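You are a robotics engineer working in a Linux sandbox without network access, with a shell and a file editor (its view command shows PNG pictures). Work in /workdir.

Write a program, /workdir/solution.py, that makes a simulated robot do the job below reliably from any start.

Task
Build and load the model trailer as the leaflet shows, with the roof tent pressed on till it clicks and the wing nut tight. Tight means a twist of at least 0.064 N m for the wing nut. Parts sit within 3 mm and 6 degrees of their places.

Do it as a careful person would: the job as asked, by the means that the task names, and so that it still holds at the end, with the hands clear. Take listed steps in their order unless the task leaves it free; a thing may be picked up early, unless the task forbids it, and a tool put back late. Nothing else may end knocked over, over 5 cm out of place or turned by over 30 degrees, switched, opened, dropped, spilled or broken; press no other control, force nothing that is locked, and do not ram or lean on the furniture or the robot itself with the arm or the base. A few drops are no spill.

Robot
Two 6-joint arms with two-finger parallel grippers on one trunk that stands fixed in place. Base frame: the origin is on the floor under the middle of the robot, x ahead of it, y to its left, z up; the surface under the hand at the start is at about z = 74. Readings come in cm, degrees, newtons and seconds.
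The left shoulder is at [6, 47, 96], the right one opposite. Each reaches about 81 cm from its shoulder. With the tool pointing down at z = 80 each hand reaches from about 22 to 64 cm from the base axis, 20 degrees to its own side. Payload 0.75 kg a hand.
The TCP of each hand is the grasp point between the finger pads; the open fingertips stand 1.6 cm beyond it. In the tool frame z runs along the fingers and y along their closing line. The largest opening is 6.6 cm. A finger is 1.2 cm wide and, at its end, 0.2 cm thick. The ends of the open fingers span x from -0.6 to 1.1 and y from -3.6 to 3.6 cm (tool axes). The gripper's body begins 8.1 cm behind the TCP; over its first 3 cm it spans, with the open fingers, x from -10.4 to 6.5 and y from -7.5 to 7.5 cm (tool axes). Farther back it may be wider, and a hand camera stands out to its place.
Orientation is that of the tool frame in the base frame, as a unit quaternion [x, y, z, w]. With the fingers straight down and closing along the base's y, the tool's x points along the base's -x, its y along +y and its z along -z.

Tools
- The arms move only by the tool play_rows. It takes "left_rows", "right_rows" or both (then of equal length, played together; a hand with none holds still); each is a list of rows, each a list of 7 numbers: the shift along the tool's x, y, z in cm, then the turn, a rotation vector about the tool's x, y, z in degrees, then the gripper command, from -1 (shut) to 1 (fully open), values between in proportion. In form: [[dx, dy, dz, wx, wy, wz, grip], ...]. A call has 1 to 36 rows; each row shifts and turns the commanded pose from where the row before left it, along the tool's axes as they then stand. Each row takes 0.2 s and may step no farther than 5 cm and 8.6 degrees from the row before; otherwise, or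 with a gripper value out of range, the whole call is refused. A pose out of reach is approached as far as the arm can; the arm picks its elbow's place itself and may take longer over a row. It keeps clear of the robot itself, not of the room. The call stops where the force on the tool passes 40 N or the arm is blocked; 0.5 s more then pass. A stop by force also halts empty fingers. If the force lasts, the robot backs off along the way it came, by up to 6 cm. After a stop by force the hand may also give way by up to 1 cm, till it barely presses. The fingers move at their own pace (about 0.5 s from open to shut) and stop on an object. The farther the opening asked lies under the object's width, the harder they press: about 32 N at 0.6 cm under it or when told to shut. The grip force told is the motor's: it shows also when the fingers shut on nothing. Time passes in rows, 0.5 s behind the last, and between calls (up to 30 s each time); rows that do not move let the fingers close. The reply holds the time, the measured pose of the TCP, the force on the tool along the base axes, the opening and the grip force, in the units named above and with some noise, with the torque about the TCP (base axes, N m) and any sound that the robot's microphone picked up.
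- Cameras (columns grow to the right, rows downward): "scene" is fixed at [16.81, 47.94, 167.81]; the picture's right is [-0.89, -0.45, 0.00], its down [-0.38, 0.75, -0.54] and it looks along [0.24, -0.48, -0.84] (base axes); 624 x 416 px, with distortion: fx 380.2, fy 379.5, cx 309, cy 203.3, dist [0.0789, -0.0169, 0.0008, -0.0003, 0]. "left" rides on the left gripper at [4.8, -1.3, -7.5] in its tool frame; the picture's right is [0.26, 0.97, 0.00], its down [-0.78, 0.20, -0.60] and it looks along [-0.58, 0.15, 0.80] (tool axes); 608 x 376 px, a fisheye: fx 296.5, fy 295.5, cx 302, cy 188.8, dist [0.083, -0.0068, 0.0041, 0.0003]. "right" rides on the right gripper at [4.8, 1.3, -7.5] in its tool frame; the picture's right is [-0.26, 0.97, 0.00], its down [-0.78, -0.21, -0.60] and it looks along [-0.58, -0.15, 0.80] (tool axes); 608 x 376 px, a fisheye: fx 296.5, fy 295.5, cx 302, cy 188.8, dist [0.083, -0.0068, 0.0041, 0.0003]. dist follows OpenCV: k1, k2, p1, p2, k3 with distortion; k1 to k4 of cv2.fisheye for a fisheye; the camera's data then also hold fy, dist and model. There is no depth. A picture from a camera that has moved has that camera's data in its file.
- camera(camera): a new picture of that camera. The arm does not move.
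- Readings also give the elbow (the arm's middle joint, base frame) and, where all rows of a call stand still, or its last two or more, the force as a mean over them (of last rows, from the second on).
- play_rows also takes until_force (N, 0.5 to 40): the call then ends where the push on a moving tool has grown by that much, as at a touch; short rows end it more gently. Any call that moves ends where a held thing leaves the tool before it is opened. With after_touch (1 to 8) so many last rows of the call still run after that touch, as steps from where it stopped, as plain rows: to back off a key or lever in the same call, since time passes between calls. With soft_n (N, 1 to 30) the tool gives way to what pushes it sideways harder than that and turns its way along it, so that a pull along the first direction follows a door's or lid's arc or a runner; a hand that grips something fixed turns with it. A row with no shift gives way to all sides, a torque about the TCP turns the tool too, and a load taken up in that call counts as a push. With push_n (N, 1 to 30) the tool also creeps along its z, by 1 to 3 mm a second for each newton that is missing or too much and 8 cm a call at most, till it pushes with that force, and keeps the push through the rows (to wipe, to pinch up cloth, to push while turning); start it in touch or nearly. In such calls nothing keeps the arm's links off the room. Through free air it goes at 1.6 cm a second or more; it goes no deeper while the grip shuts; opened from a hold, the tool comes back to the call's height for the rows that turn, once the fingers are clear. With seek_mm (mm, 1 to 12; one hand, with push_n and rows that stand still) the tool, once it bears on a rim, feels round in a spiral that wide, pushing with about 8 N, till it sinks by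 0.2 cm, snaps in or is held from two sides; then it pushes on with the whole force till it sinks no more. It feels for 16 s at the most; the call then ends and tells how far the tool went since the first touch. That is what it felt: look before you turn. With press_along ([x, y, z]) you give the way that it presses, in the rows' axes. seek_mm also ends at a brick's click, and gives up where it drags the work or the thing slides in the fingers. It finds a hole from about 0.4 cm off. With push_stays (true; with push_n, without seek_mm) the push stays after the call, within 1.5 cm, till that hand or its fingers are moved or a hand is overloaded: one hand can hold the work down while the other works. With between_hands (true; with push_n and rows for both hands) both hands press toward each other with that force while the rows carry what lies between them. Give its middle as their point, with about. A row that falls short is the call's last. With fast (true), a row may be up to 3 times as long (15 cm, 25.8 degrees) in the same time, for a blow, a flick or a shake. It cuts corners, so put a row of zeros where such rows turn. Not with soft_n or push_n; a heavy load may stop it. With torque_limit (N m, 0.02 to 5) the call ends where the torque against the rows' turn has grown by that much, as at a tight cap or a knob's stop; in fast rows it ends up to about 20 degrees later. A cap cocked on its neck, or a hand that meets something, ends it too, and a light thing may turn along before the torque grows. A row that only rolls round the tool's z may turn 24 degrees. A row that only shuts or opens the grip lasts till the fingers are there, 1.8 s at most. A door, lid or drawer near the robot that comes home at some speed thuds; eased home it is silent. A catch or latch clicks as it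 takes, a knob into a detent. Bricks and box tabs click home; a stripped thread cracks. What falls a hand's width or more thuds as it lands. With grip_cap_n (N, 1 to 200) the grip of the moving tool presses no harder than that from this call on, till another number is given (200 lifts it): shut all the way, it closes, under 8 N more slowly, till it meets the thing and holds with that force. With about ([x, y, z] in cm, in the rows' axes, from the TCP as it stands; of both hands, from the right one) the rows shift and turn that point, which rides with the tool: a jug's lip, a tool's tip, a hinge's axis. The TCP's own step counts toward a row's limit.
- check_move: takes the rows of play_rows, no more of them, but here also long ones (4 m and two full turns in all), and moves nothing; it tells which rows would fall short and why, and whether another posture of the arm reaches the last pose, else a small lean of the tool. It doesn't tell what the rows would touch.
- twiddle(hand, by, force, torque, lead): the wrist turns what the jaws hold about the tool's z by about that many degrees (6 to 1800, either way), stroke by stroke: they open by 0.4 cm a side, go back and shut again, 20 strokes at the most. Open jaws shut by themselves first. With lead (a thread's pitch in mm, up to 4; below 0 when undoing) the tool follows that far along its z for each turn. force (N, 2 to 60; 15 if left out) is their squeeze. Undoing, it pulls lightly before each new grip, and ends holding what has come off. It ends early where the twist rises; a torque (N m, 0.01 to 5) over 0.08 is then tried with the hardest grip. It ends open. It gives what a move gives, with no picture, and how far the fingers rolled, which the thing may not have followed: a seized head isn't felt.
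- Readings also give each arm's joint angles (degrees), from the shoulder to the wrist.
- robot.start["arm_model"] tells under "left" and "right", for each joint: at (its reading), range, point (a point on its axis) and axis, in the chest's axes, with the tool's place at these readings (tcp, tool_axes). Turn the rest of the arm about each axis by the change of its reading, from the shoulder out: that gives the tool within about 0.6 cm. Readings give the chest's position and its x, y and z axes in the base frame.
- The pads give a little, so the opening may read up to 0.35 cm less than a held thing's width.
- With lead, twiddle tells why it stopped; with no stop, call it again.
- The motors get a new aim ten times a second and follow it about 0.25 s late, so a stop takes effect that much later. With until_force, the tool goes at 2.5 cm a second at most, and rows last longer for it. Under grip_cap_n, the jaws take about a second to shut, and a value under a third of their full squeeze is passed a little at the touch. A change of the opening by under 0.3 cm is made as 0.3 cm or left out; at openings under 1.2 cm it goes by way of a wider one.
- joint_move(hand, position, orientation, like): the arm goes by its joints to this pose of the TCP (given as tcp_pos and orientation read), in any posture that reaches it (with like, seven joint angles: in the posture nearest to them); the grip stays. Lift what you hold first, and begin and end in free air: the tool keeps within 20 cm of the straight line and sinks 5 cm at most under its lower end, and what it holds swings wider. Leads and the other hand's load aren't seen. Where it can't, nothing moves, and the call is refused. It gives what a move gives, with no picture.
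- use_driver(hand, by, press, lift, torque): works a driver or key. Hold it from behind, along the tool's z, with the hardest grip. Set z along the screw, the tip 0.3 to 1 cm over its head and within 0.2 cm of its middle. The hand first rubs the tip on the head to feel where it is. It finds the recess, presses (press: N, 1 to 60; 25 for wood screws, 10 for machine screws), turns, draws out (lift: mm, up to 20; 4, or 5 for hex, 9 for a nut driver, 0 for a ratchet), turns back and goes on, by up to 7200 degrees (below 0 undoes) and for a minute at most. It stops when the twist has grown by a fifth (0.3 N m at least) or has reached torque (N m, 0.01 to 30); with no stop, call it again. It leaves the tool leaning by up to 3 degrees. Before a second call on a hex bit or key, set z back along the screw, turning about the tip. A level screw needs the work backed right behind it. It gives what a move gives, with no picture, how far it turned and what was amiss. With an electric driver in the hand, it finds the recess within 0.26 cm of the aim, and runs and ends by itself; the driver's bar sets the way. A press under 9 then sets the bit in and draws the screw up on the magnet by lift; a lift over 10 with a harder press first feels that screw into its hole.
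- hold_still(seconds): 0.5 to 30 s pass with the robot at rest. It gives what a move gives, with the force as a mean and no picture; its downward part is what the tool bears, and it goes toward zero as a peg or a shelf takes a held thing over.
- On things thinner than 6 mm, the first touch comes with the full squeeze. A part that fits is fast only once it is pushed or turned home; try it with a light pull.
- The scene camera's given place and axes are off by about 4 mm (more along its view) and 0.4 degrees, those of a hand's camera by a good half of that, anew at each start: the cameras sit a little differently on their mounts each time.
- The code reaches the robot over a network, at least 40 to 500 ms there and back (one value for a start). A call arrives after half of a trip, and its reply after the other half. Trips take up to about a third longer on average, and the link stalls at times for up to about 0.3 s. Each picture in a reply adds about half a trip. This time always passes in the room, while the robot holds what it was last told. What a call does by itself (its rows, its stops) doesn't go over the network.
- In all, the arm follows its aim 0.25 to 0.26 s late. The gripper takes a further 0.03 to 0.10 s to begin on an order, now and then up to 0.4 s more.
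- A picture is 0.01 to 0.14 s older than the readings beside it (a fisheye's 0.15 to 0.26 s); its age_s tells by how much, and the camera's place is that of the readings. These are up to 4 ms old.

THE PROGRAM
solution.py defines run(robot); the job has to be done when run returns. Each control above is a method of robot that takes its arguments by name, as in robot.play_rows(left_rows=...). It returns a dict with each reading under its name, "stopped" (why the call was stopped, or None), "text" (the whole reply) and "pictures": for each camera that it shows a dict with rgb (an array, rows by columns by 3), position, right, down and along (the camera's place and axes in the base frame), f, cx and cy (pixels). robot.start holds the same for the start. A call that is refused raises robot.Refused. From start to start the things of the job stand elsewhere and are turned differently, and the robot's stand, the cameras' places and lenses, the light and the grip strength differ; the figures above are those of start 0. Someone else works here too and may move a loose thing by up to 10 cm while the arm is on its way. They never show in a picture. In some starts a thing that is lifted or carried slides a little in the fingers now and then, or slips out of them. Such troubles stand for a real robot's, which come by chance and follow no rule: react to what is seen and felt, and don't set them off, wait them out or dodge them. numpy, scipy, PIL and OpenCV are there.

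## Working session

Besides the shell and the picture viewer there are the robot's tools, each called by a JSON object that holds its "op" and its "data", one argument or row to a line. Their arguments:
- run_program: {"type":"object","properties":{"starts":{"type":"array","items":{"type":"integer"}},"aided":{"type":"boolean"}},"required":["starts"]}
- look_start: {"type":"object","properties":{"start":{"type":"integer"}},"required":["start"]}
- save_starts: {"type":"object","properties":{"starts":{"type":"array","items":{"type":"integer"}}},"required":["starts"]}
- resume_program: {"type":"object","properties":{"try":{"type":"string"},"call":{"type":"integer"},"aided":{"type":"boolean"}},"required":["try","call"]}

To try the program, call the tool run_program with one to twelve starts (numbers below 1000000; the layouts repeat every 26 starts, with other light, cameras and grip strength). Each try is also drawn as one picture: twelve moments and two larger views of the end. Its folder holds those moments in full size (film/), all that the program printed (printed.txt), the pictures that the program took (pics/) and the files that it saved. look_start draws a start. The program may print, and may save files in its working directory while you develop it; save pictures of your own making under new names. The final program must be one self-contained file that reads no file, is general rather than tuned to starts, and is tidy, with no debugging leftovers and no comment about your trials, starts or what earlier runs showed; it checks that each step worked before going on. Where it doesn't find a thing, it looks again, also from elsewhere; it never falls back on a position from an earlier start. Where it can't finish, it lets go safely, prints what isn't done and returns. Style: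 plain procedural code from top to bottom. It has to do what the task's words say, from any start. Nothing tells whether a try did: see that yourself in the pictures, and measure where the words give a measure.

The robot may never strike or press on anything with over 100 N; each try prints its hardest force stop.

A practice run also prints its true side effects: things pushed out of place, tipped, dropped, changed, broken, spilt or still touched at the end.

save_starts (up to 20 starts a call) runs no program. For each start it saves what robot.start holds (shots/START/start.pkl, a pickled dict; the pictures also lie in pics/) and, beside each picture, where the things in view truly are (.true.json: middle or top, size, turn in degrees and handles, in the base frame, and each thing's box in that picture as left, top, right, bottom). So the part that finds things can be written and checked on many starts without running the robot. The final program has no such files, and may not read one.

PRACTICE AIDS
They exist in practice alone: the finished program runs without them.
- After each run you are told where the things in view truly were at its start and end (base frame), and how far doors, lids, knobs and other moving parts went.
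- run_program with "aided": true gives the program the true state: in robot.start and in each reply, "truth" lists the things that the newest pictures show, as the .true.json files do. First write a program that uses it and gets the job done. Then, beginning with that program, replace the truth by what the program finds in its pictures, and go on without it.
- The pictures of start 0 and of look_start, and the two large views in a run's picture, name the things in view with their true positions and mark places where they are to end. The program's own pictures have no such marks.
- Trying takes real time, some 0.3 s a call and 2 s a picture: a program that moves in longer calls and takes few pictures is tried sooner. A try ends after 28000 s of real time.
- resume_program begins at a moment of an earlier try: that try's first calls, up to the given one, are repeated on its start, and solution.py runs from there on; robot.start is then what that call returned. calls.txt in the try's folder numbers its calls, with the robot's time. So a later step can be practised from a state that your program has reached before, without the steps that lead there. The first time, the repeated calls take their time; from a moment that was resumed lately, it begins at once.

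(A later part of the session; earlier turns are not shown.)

```bash
cd /workdir; cat src/60_plan.py; cat src/45_space.py
```

```text
# ---------------------------------------------------------------------------------------------
# Planning: which hand takes a part how, and where it sets it down on the way if it has to.
# ---------------------------------------------------------------------------------------------
FINGERTIP = np.array([0.4, 0, 1.66])
HAND_CORNERS = np.array([(-0.1, 0, 1.66), (0.92, 0, 1.66), (6.9, 0, -6.3), (-10.8, 0, -9.1)])
ACROSS_X, ACROSS_Y, ACROSS_Z = [turn(2, 90)], [np.eye(4)], [turn(0, 90)]
ALL_ROUND, ASKEW = [turn(2, angle) for angle in range(0, 180, 15)], [turn(0, s * 13) for s in SIDES]
MAKESHIFT = 4.0  # the cost of a grip that only serves to take a part to a better spot or to the other hand
FLAT_GRIPS = ((0.15, MAKESHIFT), (0.0, MAKESHIFT + 1))  # the depths and costs of grips on a thin part that lies flat
GRIPS = {  # closing lines, the width there, points to hold, how far the fingertips go past them, and a cost
    "trailer": [(ACROSS_Y, 1.36, [(-8.2, 3.3, -2.05)], 0.7, 0)],
    "tank": [(ACROSS_Y, 4.2, [(0, 0, 1.85)], 0.3, 0), (ACROSS_X, 5.6, [(0, 0, 1.85)], 0.3, 0.4),
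             (ACROSS_Y, 4.2, [(s * 1.7, 0, 2.3) for s in SIDES], 0.3, 1.5),
             (ACROSS_X, 5.6, [(0, s * 1.0, 2.3) for s in SIDES], 0.3, 1.9), (ALL_ROUND, 1.36, [(0, 0, 3.7)], 0.15, MAKESHIFT)],
    "cooler": [(ACROSS_Y, 4.1, [(0, 0, 1.9)], 0.3, 0), (ACROSS_X, 5.5, [(0, 0, 1.9)], 0.3, 0.4),
               (ACROSS_Y, 4.1, [(s * 1.7, 0, 2.3) for s in SIDES], 0.3, 1.5),
               (ACROSS_X, 5.5, [(0, s * 1.0, 2.3) for s in SIDES], 0.3, 1.9)],
    "chest": [(ACROSS_Y, 3.45, [(0, 0, 1.65)], 0.25, 0), (ACROSS_X, 5.8, [(0, 0, 1.65)], 0.25, 0.6),
              (ACROSS_Y, 3.5, [(s * 1.8, 0, 1.9) for s in SIDES], 0.25, 1.5)],
    "can": [(ACROSS_Y, 1.58, [(0, 0, 2.6)], 0.2, 0), (ACROSS_X, 3.36, [(0, 0, 2.5), (0, 0, 1.2)], 0.1, 0.1),
            (ACROSS_Z, 4.47, [(0, 0, 2.23)], 0.15, 0.5)],
    "bottle": [(ALL_ROUND, 2.16, [(0, 0, 2.2), (0, 0, 1.2)], 0.3, 0), (ACROSS_Z, 4.38, [(0, 0, 2.19)], 0.3, 0.5)],
    "mudguard": [(ACROSS_Y, 2.6, [(0, 0, 2.05)], 0.5, 0), (ACROSS_Y, 2.6, [(s * 1.8, 0, 2.05) for s in SIDES], 0.5, 1.2),
                 (ASKEW, 2.6, [(0, 0, 2.05)], 0.7, MAKESHIFT), (ACROSS_Y, 2.6, [(s * 4.4, 0, 0.12) for s in SIDES], 0.5, MAKESHIFT),
                 (ACROSS_Z, 0.23, [(s * 4.5, 0, 0.12) for s in SIDES], 0.2, MAKESHIFT)],
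    "side": [(ACROSS_Y, 0.56, [(x, 0, 1.7) for x in (0, -2, 2, -4, 4, -6.7, 6.7)], 0.5, 0),
             *((ACROSS_Z, 2.72, [(x, 0, 1.36) for x in (0, -3.6, 3.6, -7.5, 7.5)], depth, cost) for depth, cost in FLAT_GRIPS)],
    "end": [*((ACROSS_Y, 0.56, [(x, 0, z) for x in (0, -1.6, 1.6, -4, 4)], 0.5, cost) for z, cost in ((1.7, 0), (2.3, 0.3))),
            *((ACROSS_Z, 2.72, [(x, 0, 1.36) for x in (-1.4, 1.4, -4.5, 4.5)], depth, cost) for depth, cost in FLAT_GRIPS)],
    "hoop": [(ACROSS_Y, 0.86, [(x, 0, 6.9) for x in (0, -1.8, 1.8, -5.2, 5.2)], 0.7, 0),
             *((ACROSS_X, 0.86, [(s * 5.6, 0, z) for s in SIDES for z in (2.2, 4.8)], 0.15 + depth, cost) for depth, cost in FLAT_GRIPS),
             *((ACROSS_Z, 0.83, [(x, 0, 6.92) for x in (0, -1.8, 1.8)], 0.15 + depth, cost) for depth, cost in FLAT_GRIPS)],
    "rack": [(ACROSS_X, 0.45, [(x, y, 0.85) for x in (-5.07, 5.07) for y in (0, -2.2, 2.2)], 0.45, 0)],
    "wheel": [(ALL_ROUND, 5.66, [(0, 0, 1.1)], 0.35, 0)],
    "tent": [(ACROSS_Y, 5.18, [(0, 0, 1.45)], 0.35, 0), (ACROSS_Y, 5.18, [(s * 2.9, 0, 1.45) for s in SIDES], 0.35, 1.5),
             (ACROSS_Z, 2.38, [(s * 3.0, t * 1.4, 1.19) for s in SIDES for t in SIDES], 0.3, MAKESHIFT)],
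    "nut": [(ACROSS_X, 3.02, [(0, 0, 1.1)], 0.65, 0), (ACROSS_X, 3.02, [(0, 0, 1.3)], 0.2, 1.5),
            (ACROSS_Y, 1.26, [(0, 0, 0.6)], 0.25, 1.0)]}
LET_GO = {"mudguard": 0.5, "nut": 0.45}  # how high over its seat the hand stops lowering a part
CRAMPED = (7.0, 1.0, 0.3, 0.0)
PLAY_TO_TAKE, PLAY_TO_LEAVE, RELAY_COST, HANDOVER_COST = 0.8, 0.4, 2.0, 14.0
HANDOVER_RUN = 14  # how far the hands come and go straight at a handover
IN_THE_AIR = np.array([frame((x, y, 102), rotation) for x in (31, 38) for y in (-8, 0, 8)
                       for rotation in Rotation.random(3000, random_state=0).as_matrix()])
TABLE_EDGE, STRIP = -21.0, -19.2  # along the board's x: the table's edge, and a line on the table before the board


def strikes_body(points):
    """Whether any of these points in the tool's frame lies within the gripper's body."""
    x, z = points[:, 0], points[:, 2]
    return np.any((-11 < x) & (x < 7) & (z < np.where(x < -2.8, -9, -6.3)))


def grasps_of(kind, points):
    """The tool's frames in the part's frame, with the widths that they hold and their costs."""
    leans, tip = np.r_[-60:61:5, 70:291:10], FINGERTIP * (0.25 if kind == "nut" else 1, 1, 1)
    entries = [(frame(point) @ line @ turn(2, flip) @ turn(1, 180 + lean) @ frame((0, 0, depth) - tip),
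                width, cost + 0.1 * np.hypot(*point[:2]))
               for lines, width, holds, depth, cost in GRIPS[kind]
               for line in lines for flip in (0, 180) for point in holds for lean in leans]
    entries = [entry for entry in entries if not strikes_body(carry(inverse(entry[0]), points[::3]))]
    return dict(zip(("poses", "widths", "costs"), map(np.array, zip(*entries))))


def hold_costs(poses, part, lift=3.0):
    """For each pose of a part, each hand and each grasp: how hard it is to hold the part so and lift it."""
    grasps = part["grasps"]
    costs = np.full((len(poses), len(HANDS), len(grasps["costs"])), np.inf)
    for pose, row in zip(poses, costs):
        upward = pose[2] @ grasps["poses"]
        lean = np.degrees(np.arccos(np.clip(-upward[:, 2], -1, 1)))
        usable = (lean < 56) & (np.abs(upward[:, 1]) < 0.45)
        usable &= (upward[:, :3] @ HAND_CORNERS.T).min(1) + upward[:, 3] > carry(pose, part["skin"])[:, 2].min() + 0.1
        tools = pose @ grasps["poses"][usable]
        for k, hand in enumerate(HANDS):
            row[k, usable] = strain(hand, np.stack([tools, raised(tools, lift)])).mean(0)
        row += (lean / 45) ** 2 + grasps["costs"] / 2
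    return costs


def seat_costs(poses, part):
    """The same for poses on the trailer, where the nut has to be held by its wings from straight above."""
    grasps = part["grasps"]
    if part["kind"] != "nut":
        return np.where(grasps["costs"] < MAKESHIFT, hold_costs(poses, part), np.inf)
    axial = (grasps["poses"][:, 2, 2] < -0.999) & (grasps["widths"] == grasps["widths"].max())
    return np.where(axial, hold_costs(poses, part, 1.0), np.inf)


def likenesses(part, pose):
    """The poses in which a part looks and fits the same."""
    step = 15 if part["kind"] in (*ROUND, "nut") else 360 if part["kind"] == "rack" else 180
    return [pose @ turn(2, angle) for angle in range(0, 360, step)]


def relay_poses(job, part, space):
    """Free poses for a part, upright or lying as it does now: some where both hands reach, some near it."""
    board, up = job["board"]["pose"], part["pose"][2, :3]
    lanes = np.r_[np.arange(-12.5, 13, 1.5), [] if part["kind"] in ROUND else STRIP]
    spots = carry(board, [(x, y, 0) for x in lanes for y in np.arange(-38.5, 39, 1.5)])
    spots[:, 2] = ground_height(job, spots)
    shared = np.max([np.linalg.norm((spots - SHOULDERS[hand])[:, :2], axis=1) for hand in HANDS], axis=0)
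    near = np.linalg.norm(spots - part["pose"][:3, 3], axis=1) + 99 * (spots[:, 2] < board[2, 3])
    rests = [] if part["kind"] in ("side", "end", "hoop") else [np.eye(4)]
    if up[2] < 0.7:
        axis = np.eye(3)[np.abs(up).argmax()] * np.sign(up[np.abs(up).argmax()])
        rests.append(frame(rotation=Rotation.align_vectors([(0, 0, 1)], [axis])[0].as_matrix()))
    poses = []
    for rest in rests:
        rest = rest @ frame(-part["skin"].mean(0))
        rest = raised(rest, -carry(rest, part["skin"])[:, 2].min())
        turned = [turn(2, yaw_of(board) + yaw) @ rest for yaw in range(0, 360, 15)]
        outlines = [carry(pose, np.vstack([part["skin"][::3], *part["shape"]["solids"]])) * (1, 1, 0) for pose in turned]
        for order, count in ((shared, 4), (near, 2)):
            taken = []
            for spot in spots[np.argsort(order)]:
                level = 2 if spot[2] == board[2, 3] else 1
                if any(np.linalg.norm(spot - other) < 4 for other in taken) or headroom(space[level], spot[None]) < -0.7:
                    continue
                free = [frame(spot) @ pose for pose, outline in zip(turned, outlines)
                        if headroom(space[level], spot + outline) > -0.7 and ground_height(job, spot + outline).min() == spot[2]]
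                poses, taken = poses + free, taken + [spot] * bool(free)
                if len(taken) == count:
                    break
    return poses


def cramping(job, space, part, pose, index, play):
    """What it costs for lack of room to have the open fingers round a part, at one of its grasps."""
    top = carry(pose, part["skin"])[:, 2].max()
    width, pose = part["grasps"]["widths"][index], pose @ part["grasps"]["poses"][index]
    fingers = finger_points(job, min(WIDE_OPEN, width + play))
    if not all(clearance(job, space, raised(backed(pose, distance), 0.3), fingers[::4]) for distance in (3, 6)):
        return np.inf
    between = carry(pose, finger_points(job, 0, width / 2)[::3])
    if np.any((between[:, 2] > top + 1.5) & (heights_over(space[0], between) < 0)):
        return np.inf
    level = clearance(job, space, pose, fingers)
    if level == 0 and clearance(job, space, raised(pose, 0.25), finger_points(job, width + play / 2)) == 0:
        return np.inf
    return CRAMPED[level]


def move_of(part, hand, index, goal, then):
    """A hand takes the part to a goal; then is "seat", "rest" or the move of the other hand that takes it over."""
    return {"hand": hand, "grasp": part["grasps"]["poses"][index], "width": part["grasps"]["widths"][index],
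            "goal": goal, "then": then}


def air_costs(move):
    """How hard it is for a hand to come to its grasp from its own side, with the part at each pose in the air."""
    tools, side = IN_THE_AIR @ move["grasp"], 1 if move["hand"] == "left" else -1
    usable, costs = (side * tools[:, 1, 2] < -0.45) & (tools[:, 2, 2] < 0.1), np.full(len(tools), np.inf, np.float32)
    costs[usable] = strain(move["hand"], np.stack([tools[usable], backed(tools[usable], HANDOVER_RUN)])).mean(0)
    return costs


def handover(job, move, takers):
    """Completes a move by the best of the takers: moves of the other hand with their costs. Gives its cost too."""
    def sweep(move, runs):
        points = np.vstack([finger_points(job, move["width"] + 1)[::3], job["gripper"]["body"][::2]])
        return np.vstack([carry(backed(move["grasp"], run), points) for run in runs])

    giving, giver = air_costs(move), KDTree(sweep(move, (0, 3, 6)))
    options = [((giving + costs).min(), (giving + costs).argmin(), taker) for costs, taker in takers]
    for cost, at, taker in sorted((option for option in options if option[0] < np.inf), key=lambda option: option[0]):
        if all(giver.query(sweep(taker, [run]), distance_upper_bound=1.7)[0].min() == np.inf for run in (0, 3, 6)):
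            return cost, {**move, "goal": IN_THE_AIR[at], "then": taker}
    return np.inf, None


def takers_of(job, space, part, goals):
    """For each hand, its best moves after a handover: to the seat, or else back to the other hand."""
    grasps, costs, takers = part["grasps"], 1.5 * seat_costs(goals, part), {hand: [] for hand in HANDS}
    for k, hand in enumerate(HANDS):
        for index in np.argsort(costs[:, k].min(0))[:150]:
            move = move_of(part, hand, index, goals[costs[:, k, index].argmin()], "seat")
            cost = costs[:, k, index].min() + cramping(job, space, part, move["goal"], index, PLAY_TO_LEAVE)
            takers[hand] += [(cost + air_costs(move), move)] if cost < np.inf else []
    usual = np.flatnonzero((grasps["costs"] < MAKESHIFT) & (grasps["poses"][:, 2, 2] < -0.7))
    for hand in [hand for hand in HANDS if not takers[hand]]:
        for index in usual[::1 + len(usual) // 100]:
            cost, move = handover(job, move_of(part, hand, index, None, None), takers[other_hand(hand)])
            takers[hand] += [(cost + RELAY_COST + air_costs(move), move)] if move else []
    return takers


def plan_move(job, part, goals):
    """The first move of the cheapest way of a part to one of some poses, or None if there is no way.
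    Node 0 is where the part is; then come the goals, a handover in the air, and the spots to rest it on."""
    grasps, space = part["grasps"], height_map(job, [part["name"]])
    poses = [part["pose"], *goals, np.eye(4), *relay_poses(job, part, space)]
    costs, air, first = hold_costs(poses, part), 1 + len(goals), 2 + len(goals)
    for hand, grasp in part["failed"]:
        unlike = np.linalg.norm((grasps["poses"] - grasp) * (1, 1, 1, 0.3), axis=(1, 2))
        costs[0, HANDS.index(hand)] += np.exp(-(unlike / 0.6) ** 2)
    costs[1:air], costs[air] = 1.5 * seat_costs(goals, part), HANDOVER_COST
    checked, takers, handovers = np.zeros(costs.shape[::2], bool), {}, {}
    while True:
        values = [np.r_[np.inf, np.zeros(air), np.full(len(poses) - first, np.inf)]]
        for _ in range(2):
            onward = (costs + values[-1][:, None, None]).min(0)
            values.append(np.r_[values[0][:first], (costs[first:] + onward).min((1, 2)) + RELAY_COST])
        node, legs, unchecked = 0, [], set()
        for value in values[::-1]:
            onward = costs + value[:, None, None]
            totals = costs[node] + onward.min(0)
            ranked = [(node, onward[:, hand, grasp].argmin(), hand, grasp, totals[hand, grasp])
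                      for hand, grasp in zip(*np.unravel_index(np.argsort(totals, axis=None)[:40], totals.shape))
                      if totals[hand, grasp] < np.inf]
            if not ranked:
                return None
            legs.append(ranked[0])
            if not checked[ranked[0][:2], ranked[0][3]].all():
                unchecked |= {(end, grasp) for *ends, _, grasp, _ in ranked for end in ends if not checked[end, grasp]}
            node = ranked[0][1]
            if node < first:
                break
        if not unchecked:
            _, node, hand, grasp, cost = legs[0]
            trace("  plan", cost, [int(leg[1] >= air) + int(leg[1] > air) for leg in legs], len(handovers))
            if node == air:
                return handovers[hand, grasp]
            return move_of(part, HANDS[hand], grasp, poses[node], "seat" if node < air else "rest")
        for node, grasp in {(node, grasp) for node, grasp in unchecked if node != air}:
            play = PLAY_TO_LEAVE if 0 < node < air else PLAY_TO_TAKE
            costs[node, :, grasp] += cramping(job, space, part, poses[node], grasp, play)
            checked[node, grasp] = True
        for _, grasp in unchecked if all(node == air for node, _ in unchecked) else ():
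            takers = takers or takers_of(job, space, part, goals)
            for k, hand in enumerate(HANDS):
                cost, handovers[k, grasp] = handover(job, move_of(part, hand, grasp, None, None), takers[other_hand(hand)])
                costs[air, k, grasp] += cost
            checked[air, grasp] = True


def free_shifts(job, part):
    """The level shifts, shortest first, that take a part near the ground to a free spot without pushing anything."""
    points = carry(raised(part["pose"], 0.5), part["skin"])
    beside = height_map(job, [part["name"]], (0, points[:, 2].max()))[0]
    touching = (heights_over(beside, points) < 0).sum()
    for distance, bearing in product(range(1, 13), range(0, 360, 20)):
        way = np.arange(distance, 0, -0.5)[:, None] * turn(2, bearing)[:3, 0]
        if headroom(beside, points + way[0]) > 0 and all((heights_over(beside, points + shift) < 0).sum() <= touching for shift in way):
            yield way[0]


def way_out(job, part):
    """The shortest shift that takes a part on the ground from under an overhang, or None."""
    points, ground = carry(part["pose"], part["skin"]), job["board"]["pose"][2, 3]
    above = height_map(job, [part["name"]], (ground + 2.5, np.inf))[1]
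    outline = points * (1, 1, 0) + (0, 0, ground + 1.8)
    if points[:, 2].min() > ground + 2 or headroom(above, outline) > 0:
        return None
    return next((shift for shift in free_shifts(job, part) if headroom(above, outline + shift) > 0), None)


def grip_cost(job, space, part, pose):
    """The cost of the best way to grip a part at a pose."""
    costs, best = hold_costs([pose], part)[0].min(0), np.inf
    for index in np.argsort(costs)[:60]:
        if costs[index] < best:
            best = min(best, costs[index] + cramping(job, space, part, pose, index, PLAY_TO_TAKE))
    return best


def better_spots(job, part):
    """The shifts over the board or table after which a part is easier to grip, best first."""
    space, points = height_map(job, [part["name"]]), carry(part["pose"], part["skin"])
    now, ground, options = grip_cost(job, space, part, part["pose"]), ground_height(job, points).min(), []
    for shift in free_shifts(job, part):
        distance, there = np.linalg.norm(shift), points + 1.2 * shift
        on_table = carry(inverse(job["board"]["pose"]), there)[:, 0].min() > TABLE_EDGE
        if round(distance) % 2 == 0 and on_table and ground_height(job, there).min() >= ground:
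            options.append((grip_cost(job, space, part, frame(shift) @ part["pose"]) + 0.15 * distance, shift))
    return [shift for cost, shift in sorted(options, key=lambda option: option[0]) if cost < now - 1]
# ---------------------------------------------------------------------------------------------
# Free space: a map of how high things stand, against which the hand and its load are checked.
# ---------------------------------------------------------------------------------------------
CELL, MAP_CORNER, MAP_SIZE = 0.1, np.array([10, -75]), (900, 1500)
MARGINS = (0.1, 0.3, 0.6, 1.2, 2.0)
TRUNK = [block(10, 17.5, -75, 75, 70, 85)] + [block(10, 19.3, s * 39, s * 57, 70, 88) for s in SIDES]


def skin(solids, spacing):
    """Points spread over the surfaces of convex solids."""
    points = []
    for corners in solids:
        for a, b, c in corners[ConvexHull(corners).simplices]:
            n = int(max(np.linalg.norm([b - a, c - a, c - b], axis=1)) / spacing * 1.5) + 1
            i, j = np.nonzero(np.add.outer(np.arange(n + 1), np.arange(n + 1)) <= n)
            points.append(a + np.outer(i, b - a) / n + np.outer(j, c - a) / n)
    points = np.concatenate([*solids, *points])
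    return points[np.unique(np.round(points / spacing), axis=0, return_index=True)[1]]


def gripper_model():
    """The fingers and the housing as shapes, and surface points of a finger and of the gripper's body."""
    finger = finger_solids(1)
    tip, root = skin([np.concatenate(finger)], 0.25), skin(finger, 0.6)
    body = [block(-2.2, 2.2, -7.5, 7.5, -10.2, -7.0), block(3.6, 6.5, -3.6, 3.6, -11, -6.8),
            block(-10.4, 6.5, -3.2, 3.2, -15, -9.6), block(-3.5, 3.5, -3.5, 3.5, -24, -9.6)]
    return {"fingers": {side: make_shape(finger_solids(side)) for side in SIDES}, "housing": make_shape(body, spacing=5),
            "finger": np.vstack([tip[tip[:, 2] > -2], root[root[:, 2] < -2]]), "body": skin(body, 1.2)}


def height_map(job, without=(), bottoms=(0, np.inf)):
    """For each of the margins, the height of the things when they are grown by that margin.
    Only solids count whose bottoms lie between the given heights."""
    heights = np.full(MAP_SIZE, job["board"]["pose"][2, 3] - BOARD_THICK, np.float32)
    solids = [carry(thing["pose"], solid) for thing in job["things"] for solid in thing["shape"]["solids"]
              if thing["pose"] is not None and thing["name"] not in without]
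    solids = [solid for solid in TRUNK + solids if bottoms[0] < solid[:, 2].min() < bottoms[1]]
    for solid in sorted(solids, key=lambda solid: solid[:, 2].max()):
        cells = np.round((solid[:, 1::-1] - MAP_CORNER[::-1]) / CELL).astype(np.int32)
        cv2.fillConvexPoly(heights, cv2.convexHull(cells), float(solid[:, 2].max()))
    grown, kernels = [], [cv2.getStructuringElement(kind, (3, 3)) for kind in (cv2.MORPH_CROSS, cv2.MORPH_RECT)]
    for step in range(1, round(MARGINS[-1] / CELL) + 1):
        heights = cv2.dilate(heights, kernels[step % 2])
        if round(step * CELL, 2) in MARGINS:
            grown.append(heights + step * CELL)
    return grown


def heights_over(heights, points):
    cells = np.clip(np.round((points[:, :2] - MAP_CORNER) / CELL).astype(int), 0, np.array(MAP_SIZE) - 1)
    return points[:, 2] - heights[cells[:, 0], cells[:, 1]]


def headroom(heights, points):
    """How far the lowest of the points lies above a height map."""
    return heights_over(heights, points).min()


def finger_points(job, *openings):
    finger = job["gripper"]["finger"]
    return np.vstack([(finger + (0, opening / 2, 0)) * (1, side, 1) for side in SIDES for opening in openings])


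def clearance(job, space, pose, fingers):
    """0 if the hand at this pose would touch something, up to 3 with ample room."""
    fingers, body = carry(pose, fingers), carry(pose, job["gripper"]["body"])
    level = 0
    while level < 3 and headroom(space[level], fingers) > 0 and headroom(space[level + 2], body) > 0:
        level += 1
    return level


def limb_points(job, hand, joints):
    """Points on an arm from its elbow to its fingertips."""
    tool = arm_pose(hand, joints)
    forearm = np.linspace(backed(tool, HAND_LENGTH)[:3, 3], elbow_pose(hand, joints)[:3, 3], 8)
    gripper = np.vstack([job["gripper"]["body"][::3], finger_points(job, WIDE_OPEN)[::9]])
    return np.vstack([carry(tool, gripper), *(forearm[:, None] + 5 * unit(slab(1, 1, -1, 1)))])


def within_reach(hand, pose, reach=59.5):
    """The pose, drawn level toward the shoulder as far as the arm needs it."""
    wrist = pose[:3, 3] - HAND_LENGTH * pose[:3, 2] - SHOULDERS[hand]
    allowed = np.sqrt(max(reach**2 - wrist[2] ** 2, 1)) / np.hypot(wrist[0], wrist[1])
    return frame((*wrist[:2] * min(0, allowed - 1), 0)) @ pose


def travel_path(job, hand, goal):
    """Joint angles of the lowest way to a pose that keeps well above everything: up, across, down."""
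    arm, start = job["arms"][hand], tool_pose(job, hand)
    load = arm["load"]
    heights = height_map(job, [load["name"]] if load else [])[-1]
    points = [finger_points(job, arm["width"], arm["opening"])[::5], job["gripper"]["body"][::2]]
    points = np.vstack(points + ([carry(arm["hold"], load["skin"])] if load else []))
    ends = []
    for pose in (start, goal):
        rise = max(0.0, -headroom(heights, carry(pose, points)) + 0.3)
        ends.append(within_reach(hand, raised(pose, rise)) if rise else pose)
    for level in min(end[2, 3] for end in ends) + np.arange(0, 30, 2.0):
        up, over = (within_reach(hand, raised(end, level - end[2, 3])) if level > end[2, 3] else end for end in ends)
        across = swing_path(hand, arm_joints(hand, up), arm_joints(hand, over))
        if all(headroom(heights, carry(arm_pose(hand, joints), points)) > -0.3 for joints in across):
            break
    corners = [(start, ends[0]), (ends[0], up), None, (over, ends[1]), (ends[1], goal)]
    return [joints for pair in corners if pair is None or gap(*pair)[0] > 0.05
            for joints in (line_path(hand, *pair) if pair else across)]


def travel(job, hand, goal):
    """Takes a hand to a pose, after the other one has made way."""
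    if not job["arms"][other_hand(hand)]["parked"]:
        park(job, other_hand(hand))
    job["arms"][hand]["parked"] = False
    return follow(job, hand, travel_path(job, hand, goal))


def pointing(yaw, lean=0.0, toward=0.0):
    """The tool pointing down, then leaning toward a bearing. At yaw 0 its camera faces away from the robot."""
    return turn(2, toward) @ turn(1, -lean) @ turn(2, yaw - toward) @ turn(1, 180)


def park(job, hand):
    side = 1 if hand == "left" else -1
    job["arms"][hand]["parked"] = True
    return follow(job, hand, travel_path(job, hand, frame((32, 42 * side, 100)) @ pointing(0)))
```

```bash
cd /workdir; cat src/75_insert.py; cat dev/st.py; cat dev/lib.py; cat build.py
```

```text
# ---------------------------------------------------------------------------------------------
# Fitting a held part into its seat, with the idle hand's camera as a witness from the side.
# ---------------------------------------------------------------------------------------------
PEGGED = ("side", "end", "hoop", "rack")
GATES = {  # the heights over its seat at which a part can catch on the way in; pockets take a part at 0.5
    "mudguard": [1.06], "bottle": [0.65], "side": [1.1], "end": [1.1], "hoop": [2.72, 1.1], "rack": [1.0],
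    "wheel": [3.03, 1.9], "tent": [0.35], "nut": [0.78]}
SLACK = {"side": 0.6, "end": 0.6, "hoop": 0.6, "rack": 0.5, "wheel": 0.45, "tent": 0.25, "nut": 0.17}  # else 0.35
ENTERED = {  # the heights over its seat under which a part is past its last gate; 0.33 in a pocket
    "mudguard": 0.83, "bottle": 0.42, "side": 0.65, "end": 0.65, "hoop": 0.65, "rack": 0.55, "nut": 0.65}
NUDGES = [radius * turn(2, angle)[:2, 0] for radius, angles in
          ((0, (0, 0, 0, 0, 0)), (0.13, (0, 180, 90, 270)), (0, (0, 0)), (0.22, (30, 210, 90, 270, 150, 330)),
           (0.34, (0, 180, 90, 270, 45, 225, 135, 315))) for angle in angles]
SWAYS = [share * nudge for share in (1, 1, 1.4) for nudge in NUDGES[-8:]]
NEW_POSTS = (1, 4, 10)  # the attempts at which the witness takes a new post


def feet_of(part):
    points = part["skin"]
    return points[points[:, 2] < points[:, 2].min() + 0.3] * ((0, 0, 1) if part["kind"] in ("wheel", "nut") else 1)


def misses(part, pose, place):
    """How far a part's lowest points lie from their places: the most sideways, and the most upward."""
    miss = carry(inverse(place) @ pose, feet_of(part)) - feet_of(part)
    return np.linalg.norm(miss[:, :2], axis=1).max(), miss[:, 2].max()


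def load_doubt(job, hand):
    """The doubt about a held part's pose over the trailer, as long as only its own hand has seen it."""
    part, pads = job["arms"][hand]["load"], tool_pose(job, hand) @ frame(FINGERTIP)
    return part["doubt"] + spinless(part, seen_from(part["pose"], pads, spread(0.08, 0.06, 0.12, 1.8, 1.0, 0.5)))


def foot_doubt(job, hand, joints):
    """How far off sideways the held part's feet might still be after a picture by the witness at these joint angles."""
    part, witness = job["arms"][hand]["load"], other_hand(hand)
    read = joints - job["arms"][witness]["offsets"]
    view = aim_view(job, {"lens": job["lenses"][witness], "by": witness, "read": read, "width": WIDE_OPEN})
    index = visible_edges(view, part["shape"], part["pose"], holder_blockers(job, hand) + blockers(job, part))
    _, normals, weights, motion = project_edges(view, part["shape"], part["pose"], index)
    rows = np.einsum("ni,nij->nj", normals, motion)
    doubt = np.linalg.inv(rows.T * weights @ rows / 4 + np.linalg.inv(load_doubt(job, hand) + 1e-8 * np.eye(6)))
    return max(np.sqrt(np.trace(seen_from(frame(foot), np.eye(4), doubt)[:2, :2])) for foot in feet_of(part)[::3])


def post_witness(job, hand, seat):
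    """Takes the idle hand to where it best sees the held part over its seat, but not where it has been before."""
    witness, part = other_hand(hand), job["arms"][hand]["load"]
    arm = job["arms"][witness]
    if not arm["parked"]:
        park(job, witness)
    tools = (tool_pose(job, hand), carrying_pose(job, hand, job["trailer"]["pose"] @ seat))
    holder = KDTree(np.vstack([limb_points(job, hand, arm_joints(hand, tool)) for tool in tools]))
    space, fingers = height_map(job), finger_points(job, WIDE_OPEN)[::3]
    rolls = np.array([turn(2, roll) @ turn(1, dip) @ frame(-arm["mount"][:3, 3]) for roll in range(0, 360, 20) for dip in (20, 32)])
    posts = []
    for bearing, slope, distance in product(range(0, 360, 15), (15, 27, 39, 51), (18, 22, 27)):
        eye = backed(flat(*part["pose"][:3, 3], bearing) @ turn(1, 90 + slope), distance)
        costs = strain(witness, eye @ rolls)
        for k in np.argsort(costs)[:min(10, np.isfinite(costs).sum())]:
            pose = eye @ rolls[k]
            joints = arm_joints(witness, pose)
            if clearance(job, space, raised(pose, -1), fingers) == 3 and holder.query(limb_points(job, witness, joints))[0].min() > 4.5:
                known = sum(np.exp(-(np.linalg.norm(eye[:3, 2] - line) / 0.5) ** 2) for line in arm["posts"])
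                posts.append((foot_doubt(job, hand, joints) / 0.015 + costs[k] + 2 * known, pose, eye[:3, 2]))
                break
    for cost, pose, line in sorted(posts, key=lambda post: post[0])[:25]:
        path = travel_path(job, witness, pose)
        if all(holder.query(limb_points(job, witness, joints))[0].min() > 3.5 for joints in path):
            trace("  POST", len(posts), cost, strain(witness, pose), line, np.linalg.norm(pose[:3, 3] - part["pose"][:3, 3]))
            arm.update(parked=False, opening=WIDE_OPEN, posts=arm["posts"] + [line])
            follow(job, witness, path)
            return


def sight_across(job, hand, carrier):
    """Lets the witness look at how the held part stands to the trailer, and corrects the hold by that."""
    arm, trailer = job["arms"][hand], job["trailer"]
    part, base, doubt = arm["load"], trailer["pose"], load_doubt(job, hand)
    relative, view = inverse(base) @ part["pose"], take_view(job, other_hand(hand))
    if sight_trailer(job, view, carrier, 0.2):
        guess, others = trailer["pose"] @ relative, blockers(job, part)
        fit, wider = (fit_pose(view, part["shape"], guess, doubt * k, others) for k in (1, 9))
        fit = wider if wider["match"] > fit["match"] + 0.08 else fit
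        for guess in lengthwise(part, guess) if fit["match"] < 0.68 and part["kind"] in ("side", "end") else ():
            slid = fit_pose(view, part["shape"], guess, 9 * doubt, others)
            fit = slid if slid["match"] > max(0.75, fit["match"] + 0.1) else fit
        trace("   across", fit is wider, fit["match"], fit["count"], to_twist(inverse(trailer["pose"] @ relative) @ fit["pose"]))
        shown(view, part["shape"], fit, "across " + part["name"])
        if fit["match"] > FOUND and fit["count"] > 10:
            relative = inverse(trailer["pose"]) @ fit["pose"]
    move_trailer(job, base)
    part["pose"], arm["hold"] = base @ relative, inverse(tool_pose(job, hand)) @ base @ relative


def sight_both(job, hand, carrier):
    """Looks again at the held part and the trailer under it. False if the part isn't seen."""
    view = look(job, hand)
    if not (holding(job, hand) and sight_load(job, view)):
        return False
    sight_trailer(job, view, carrier, 0.1)
    if not job["arms"][other_hand(hand)]["parked"]:
        sight_across(job, hand, carrier)
    return True


def height_over(job, hand, place):
    return (inverse(place) @ held_pose(job, hand))[2, 3]


def hover(job, hand, aim, height):
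    """Brings the held part to rest so high over its aim, coming down afresh till it hangs true."""
    for attempt in range(5):
        if attempt:
            glide(job, hand, carrying_pose(job, hand, aim, height + 0.5), 0.7)
        settle(job, hand, carrying_pose(job, hand, aim, height), 0.07, 2)
        aside, high = misses(job["arms"][hand]["load"], held_pose(job, hand), raised(aim, height))
        if aside < 0.08 + 0.01 * attempt and abs(high) < 0.25:
            break
    trace("  ready", attempt, aside, to_twist(inverse(aim) @ held_pose(job, hand)))


def lower(job, hand, aim, top, bottom):
    """Lowers the held part from one height over its aim to another by short steps. False as soon as it is blocked."""
    hover(job, hand, aim, top)
    for height in np.linspace(top, bottom, int((top - bottom) / 0.55) + 2)[1:]:
        glide(job, hand, carrying_pose(job, hand, aim, height), 0.3, free=False)
        trace("  lowered", height, to_twist(inverse(aim) @ held_pose(job, hand)), job["reply"][hand + "_wrist_force"])
        if not holding(job, hand) or height_over(job, hand, aim) > height + 0.45 or bearing_on(job, hand, 15):
            return False
    return True


def work_down(job, hand, aim):
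    """Works the held wheel down the stud. Where it catches it is swayed, for lifting it could lift the rack."""
    sways, sway, height = iter(SWAYS), np.zeros(2), height_over(job, hand, aim)
    while sway is not None and height > 0.4 and holding(job, hand):
        glide(job, hand, carrying_pose(job, hand, aim @ frame((*sway, 0)), height - 0.55), 0.3, free=False)
        last, height = height, height_over(job, hand, aim)
        trace("  worked", height, sway, job["reply"][hand + "_wrist_force"])
        sway = next(sways, None) if last - height < 0.12 else sway / 2
    if holding(job, hand):
        glide(job, hand, carrying_pose(job, hand, aim, max(height - 0.55, -0.15)), 0.3, free=False)


def clicked(job, part):
    return part["kind"] == "tent" and job["snaps"] > 0


def press_home(job, hand):
    """Presses the held tent straight down, harder and harder, and eases off again. True if it has clicked."""
    start = job["arms"][hand]["aim"]
    for depth in np.arange(0.6, 4.5, 0.35):
        if not play(job, hand, [raised(start, -depth)] * 3) or bearing_on(job, hand, 18 if job["snaps"] else 30):
            break
        trace("  pressing", depth, job["snaps"], job["reply"][hand + "_wrist_force"])
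    trace("  pressed", depth, job["snaps"], job["reply"][hand + "_wrist_force"])
    if holding(job, hand):
        play(job, hand, [start] * 2)
    else:
        relax(job, hand)
    return job["snaps"] > 0


def lower_in(job, hand, seat, carrier, heights, nudge):
    """Lowers the held part into its seat, with a look at each of the heights and at the end.
    True if it has gone in, False if it hasn't, None if it is out of sight or its seat out of reach."""
    part, trailer = job["arms"][hand]["load"], job["trailer"]
    settle(job, hand, carrying_pose(job, hand, trailer["pose"] @ seat, heights[0]), 0.1, 2)
    for top, bottom in zip(heights, heights[1:] + [LET_GO.get(part["kind"], 0) - 0.15]):
        if not sight_both(job, hand, carrier):
            return None
        trace("  over", top, to_twist(inverse(trailer["pose"] @ seat) @ part["pose"]))
        if top < heights[0] and height_over(job, hand, trailer["pose"] @ seat) > top + 0.45:
            return False
        aim = raised(trailer["pose"] @ seat, top - 0.3)
        if gap(carrying_pose(job, hand, aim) @ job["arms"][hand]["hold"], aim)[0] > 0.1 and top == heights[-1]:
            trace("  TOO FAR")
            return None
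        if part["kind"] == "wheel" and top == heights[-1]:
            work_down(job, hand, trailer["pose"] @ seat)
            return True
        if not lower(job, hand, trailer["pose"] @ seat @ frame((*nudge, 0)), top - 0.15, bottom) and top > heights[-1]:
            return False
    if not sight_both(job, hand, carrier):
        return None
    aside, high = misses(part, part["pose"], trailer["pose"] @ seat)
    trace("  in?", aside, high, to_twist(inverse(trailer["pose"] @ seat) @ part["pose"]))
    entered = aside < SLACK.get(part["kind"], 0.35) and high < ENTERED.get(part["kind"], 0.33)
    return press_home(job, hand) if part["kind"] == "tent" and (entered or job["snaps"]) else entered


def bring_over(job, hand, seat, carrier, height):
    """Carries the held part over its seat and sights both. False if one of them is lost."""
    for _ in range(2):
        if not carry_to(job, hand, job["trailer"]["pose"] @ seat, height):
            break
        view = look(job, hand)
        sight_load(job, view)
        if sight_trailer(job, view, carrier, 0.4):
            return True
        if not search_trailer(job, hand):
            break
    return False


def insert(job, hand, seat, carrier):
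    """Takes the held part to its seat on the trailer and lowers it in. False if it didn't go in."""
    part, trailer, witness = job["arms"][hand]["load"], job["trailer"], other_hand(hand)
    clear = 0.15 - headroom(height_map(job, [part["name"]])[1], carry(trailer["pose"] @ seat, part["skin"]))
    heights = [gate + 0.45 for gate in GATES.get(part["kind"], [0.5])]
    heights = [clear] + heights if clear > heights[0] + 0.6 else [max(clear, heights[0])] + heights[1:]
    job["arms"][witness]["posts"], job["snaps"], outcomes, first = [], 0, [], 0
    if not bring_over(job, hand, seat, carrier, heights[0] + 1.5):
        return False
    for attempt, nudge in enumerate(NUDGES if part["kind"] in PEGGED else NUDGES[:12]):
        if attempt + (part["kind"] in PEGGED) in NEW_POSTS:
            settle(job, hand, carrying_pose(job, hand, trailer["pose"] @ seat, heights[first]), 0.1, 2)
            post_witness(job, hand, seat)
        outcomes.append(lower_in(job, hand, seat, carrier, heights[first:], nudge))
        if outcomes[-1] or clicked(job, part) or not holding(job, hand):
            break
        trace("  MISSED", part["name"], outcomes[-1])
        first = max(0, sum(height > height_over(job, hand, trailer["pose"] @ seat) + 0.1 for height in heights) - 1)
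        glide(job, hand, carrying_pose(job, hand, trailer["pose"] @ seat, heights[first] + 0.25), 0.5, free=False)
        if outcomes[-2:] == [None, None]:
            break
    if not job["arms"][witness]["parked"]:
        park(job, witness)
    return (outcomes[-1] or clicked(job, part)) and holding(job, hand)


def put_back(job, hand):
    """Returns the held part to where it was taken from. False if it is lost on the way."""
    part, source = job["arms"][hand]["load"], job["arms"][hand]["source"]
    if not in_holder(job, {**part, "pose": source}):
        return set_down(job, hand, source)
    for nudge in NUDGES[3:] if carry_to(job, hand, source, 2.0) else ():
        settle(job, hand, carrying_pose(job, hand, source, 1.7), 0.1, 2)
        view = look(job, hand)
        sight_load(job, view)
        holder = sight_stock(job, view, part)
        if lower(job, hand, (source if holder is None else holder) @ frame((*nudge, 0)), 1.4, -0.15) or not holding(job, hand):
            break
    if not holding(job, hand):
        return False
    let_go(job, hand, PLAY_TO_TAKE)
    return True
from lib import *
def job_at(run,call=10**9):
    """job at the last checkpoint <= call, with later sightings"""
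    d,L=load_log(run)
    n=max(k for k in (int(p.split('_')[-1][:-4]) for p in _g.glob(d+'/ck_*.pkl')) if k<=call)
    kept=pickle.load(open(f'{d}/ck_{n}.pkl','rb'))
    global measure_mount
    import lib
    old=lib.measure_mount;lib.measure_mount=lambda *a:None
    class R: start=L[0][2]
    job=lib.new_job(R);lib.measure_mount=old
    poses=kept.pop('poses');job.update(kept)
    for p in job['lenses'].values(): p['rgb']=np.zeros((376,608,3),np.uint8)
    for a in job['arms'].values(): a.setdefault('posts',[])
    for t in job['things']: t['pose'],t['seat']=poses[t['name']]
    if call>n and _o.path.exists(d+'/fits.pkl'):
        with open(d+'/fits.pkl','rb') as f:
            while True:
                try: fit=pickle.load(f)
                except EOFError: break
                if n<fit['call']<=call:
                    for t in job['things']: t['pose'],t['seat']=fit['things'][t['name']]
    return job
import glob as _g, os as _o
def thing(job,name): return next(t for t in job['things'] if t['name']==name)
def top(job,out='/workdir/v/a.png',extra=()):
    h=height_map(job)[0];im=cv2.applyColorMap(np.clip((h-73.5)*22,0,255).astype(np.uint8),cv2.COLORMAP_TURBO)
    for pts,c in extra:
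        for p in pts: cv2.circle(im,tuple(np.round((p[1::-1]-MAP_CORNER[::-1])/CELL).astype(int)),1,c,-1)
    im=im[50:750,150:1350][::-1,::-1].copy()
    if out: cv2.imwrite(out,im)
    return im
"""all source sections in one namespace, with the file names kept for tracebacks"""
import glob as _g, os as _o
for _f in sorted(_g.glob('/workdir/src/*.py')):
    if _o.path.basename(_f) < _o.environ.get('UPTO','99'): exec(compile(open(_f).read(),_f,'exec'))
np.set_printoptions(suppress=True,linewidth=200,precision=2)
def draw(view,items,scale=2,g=.6,others=()):
    im=np.ascontiguousarray((255*(view['lens']['rgb']/255.)**g).astype(np.uint8)[:,:,::-1])
    im=cv2.resize(im,None,fx=scale,fy=scale,interpolation=cv2.INTER_CUBIC)
    for shape,pose,*rest in items:
        idx=visible_edges(view,shape,pose,others)
        if not len(idx): continue
        px,n,w,m=project_edges(view,shape,pose,idx);pl,cl=edge_peaks(view,px,n,6)
        hit=((np.abs(pl)<1)*np.minimum(1,3*cl)).max(1)
        for p,nn,h in zip(px,n,hit):
            t=np.array([nn[1],-nn[0]])*1.2;a=((p+.5)*scale-.5-t)*16;b=((p+.5)*scale-.5+t)*16
            cv2.line(im,tuple(a.astype(int)),tuple(b.astype(int)),rest[0] if rest else (0,255,0) if h>.5 else (255,0,255),1,cv2.LINE_AA,4)
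    return im
def crop(im,view,shape,pose,n=380,scale=2,pad=12):
    px=to_pixels(view['lens'],carry(inverse(view['camera'])@pose,shape['points']))
    px=px[in_picture(view,px,0)]
    if not len(px): return np.zeros((n,n,3),np.uint8)
    c=(px.min(0)+px.max(0))/2;h=(px.max(0)-px.min(0)).max()/2+pad;s=n/2/h/scale
    return cv2.warpAffine(im,np.array([[s,0,n/2-c[0]*scale*s],[0,s,n/2-c[1]*scale*s]]),(n,n),flags=cv2.INTER_AREA if s<1 else cv2.INTER_LINEAR)
def label(im,t):
    cv2.putText(im,str(t),(4,16),0,.5,(0,0,0),3);cv2.putText(im,str(t),(4,16),0,.5,(0,255,255),1);return im
def tile(ims,cols,out='/workdir/v/a.png'):
    h=max(i.shape[0] for i in ims);w=max(i.shape[1] for i in ims)
    ims=[np.pad(i,((0,h-i.shape[0]+2),(0,w-i.shape[1]+2),(0,0))) for i in ims]
    while len(ims)%cols:ims.append(ims[0]*0)
    cv2.imwrite(out,np.vstack([np.hstack(ims[i:i+cols]) for i in range(0,len(ims),cols)]))
import pickle, time, json
def trace(*items): print(*(f"{x:.2f}" if isinstance(x,(float,np.floating)) else x for x in items))
def checkpoint(*a): pass
def shown(*a): pass
_PIC={}
def load_log(run):
    out=[];d=(_g.glob(f'/workdir/runs/{run}') or _g.glob(f'/workdir/runs/{run}*'))[0]
    with open(d+'/log.pkl','rb') as f:
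        while True:
            try: out.append(pickle.load(f))
            except EOFError: break
    numbers=sorted({int(_o.path.basename(p).split('_')[0]) for p in _g.glob(d+'/pics/*.png')})
    calls=[i for i,e in enumerate(out) if e[2]['pictures']]
    _PIC[d]=dict(zip(calls[::-1],numbers[::-1])) if len(calls)!=len(numbers) else dict(zip(calls,numbers))
    return d,out
def with_pictures(d,n,reply):
    reply=dict(reply);reply['pictures']={k:{**p,'rgb':cv2.imread(f'{d}/pics/{_PIC[d][n]:03d}_{k}.png')[:,:,::-1].copy()} for k,p in reply['pictures'].items()}
    return reply
class Replay:
    """feeds the replies of a logged try back to the code"""
    class Refused(Exception): pass
    class Done(Exception): pass
    def __init__(s,run,n=0):
        s.d,s.log=load_log(run);s.n=n;s.start=with_pictures(s.d,0,s.log[0][2])
    def __getattr__(s,name):
        def call(**k):
            s.n+=1
            if s.n>=len(s.log) or s.log[s.n][0]!=name: raise s.Done(s.n)
            return with_pictures(s.d,s.n,s.log[s.n][2])
        return call
def survey_of(run):
    """job and views of a logged survey"""
    d,L=load_log(run);ck=sorted(_g.glob(d+'/ck_*.pkl'),key=lambda f:int(f.split('_')[-1][:-4]))[0]
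    old=pickle.load(open(ck,'rb'));n=int(ck.split('_')[-1][:-4])
    job=new_job(Replay(run));job['arms']=old['arms'];job['board']['pose']=old['board']['pose'];job['trailer']['pose']=old['trailer']['pose']
    views=[];last=None
    for i,(name,k,r) in enumerate(L[:n+1]):
        if name=='camera':
            h=k['camera'];p=with_pictures(d,i,r)['pictures'][h]
            views.append(aim_view(job,{**make_view(p,None),'by':h,'read':read_joints(last,h),'width':last[h+'_gripper_width']}))
        else: last=r
    return job,views
KIND={'model water tank':'tank','model cool box':'cooler','model tool chest':'chest','model gas bottle':'bottle','model fuel can':'can','model mudguard':'mudguard','long side panel':'side','short end panel':'end','rack hoop':'hoop','roof rack':'rack','trailer spare wheel':'wheel'}
def truth_of(start):
    T={}
    for c in ['scene','left','right']:
        for t in json.load(open(f'/workdir/shots/{start%26}/pics/000_{c}.true.json'))['things']: T[(t['name'],tuple(t['centre']))]={**t,'kind':KIND[t['name']]}
    return list(T.values())
def truth_pose(t,shape):
    low,high=np.vstack(shape['solids']).min(0),np.vstack(shape['solids']).max(0)
    swap=(t['size'][0]>t['size'][1])!=(high[0]-low[0]>high[1]-low[1])
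    return flat(*t['centre'],t['yaw']+90*swap)@frame(-(low+high)/2)
STARTS11=[1,6,8,10,11,14,15,16,17,21,23,25]
def scatter(x,y,c,xl=None,yl=None,title='',size=(300,260)):
    x,y=np.array(x,float),np.array(y,float);xl=xl or (x.min(),x.max()+1e-6);yl=yl or tuple(np.percentile(y,(0.5,99.5))+np.array((-.05,.05)))
    im=np.full((size[1],size[0],3),255,np.uint8);X=lambda v:int((v-xl[0])/(xl[1]-xl[0])*(size[0]-1));Y=lambda v:int((yl[1]-v)/(yl[1]-yl[0])*(size[1]-1))
    st=min([s for s in (.05,.1,.2,.5,1,2,5,10,20,50) if (yl[1]-yl[0])/s<9] or [100])
    for v in np.arange(np.ceil(yl[0]/st)*st,yl[1],st):
        cv2.line(im,(0,Y(v)),(size[0],Y(v)),(220,220,220));cv2.putText(im,f'{v:.2f}',(0,Y(v)),0,.33,(0,0,0))
    for a,b,k in zip(x,y,np.broadcast_to(c,x.shape)): cv2.circle(im,(X(a),Y(b)),1,(0,0,255) if k>0 else (255,0,0) if k<0 else (0,150,0),-1)
    cv2.putText(im,f'{title} [{xl[0]:.1f},{xl[1]:.1f}]',(50,12),0,.4,(0,0,0));return im
"""build.py [final] [extra files...]: joins src/ into solution.py"""
import glob, re, sys
final = 'final' in sys.argv
text = ''.join(open(f).read().rstrip() + '\n\n\n' for f in sorted(glob.glob('/workdir/src/*.py')))
if final:
    text = ''.join(l for l in text.splitlines(True) if not re.match(r'\s*(trace|checkpoint|shown)\(', l)).rstrip() + '\n'
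else:
    text += ''.join(open(f).read() + '\n\n' for f in sys.argv[1:]) + open('/workdir/dev/tail.py').read()
compile(text, 'solution.py', 'exec')
open('/workdir/solution.py', 'w').write(text)
print(len(text.splitlines()), 'lines')
```

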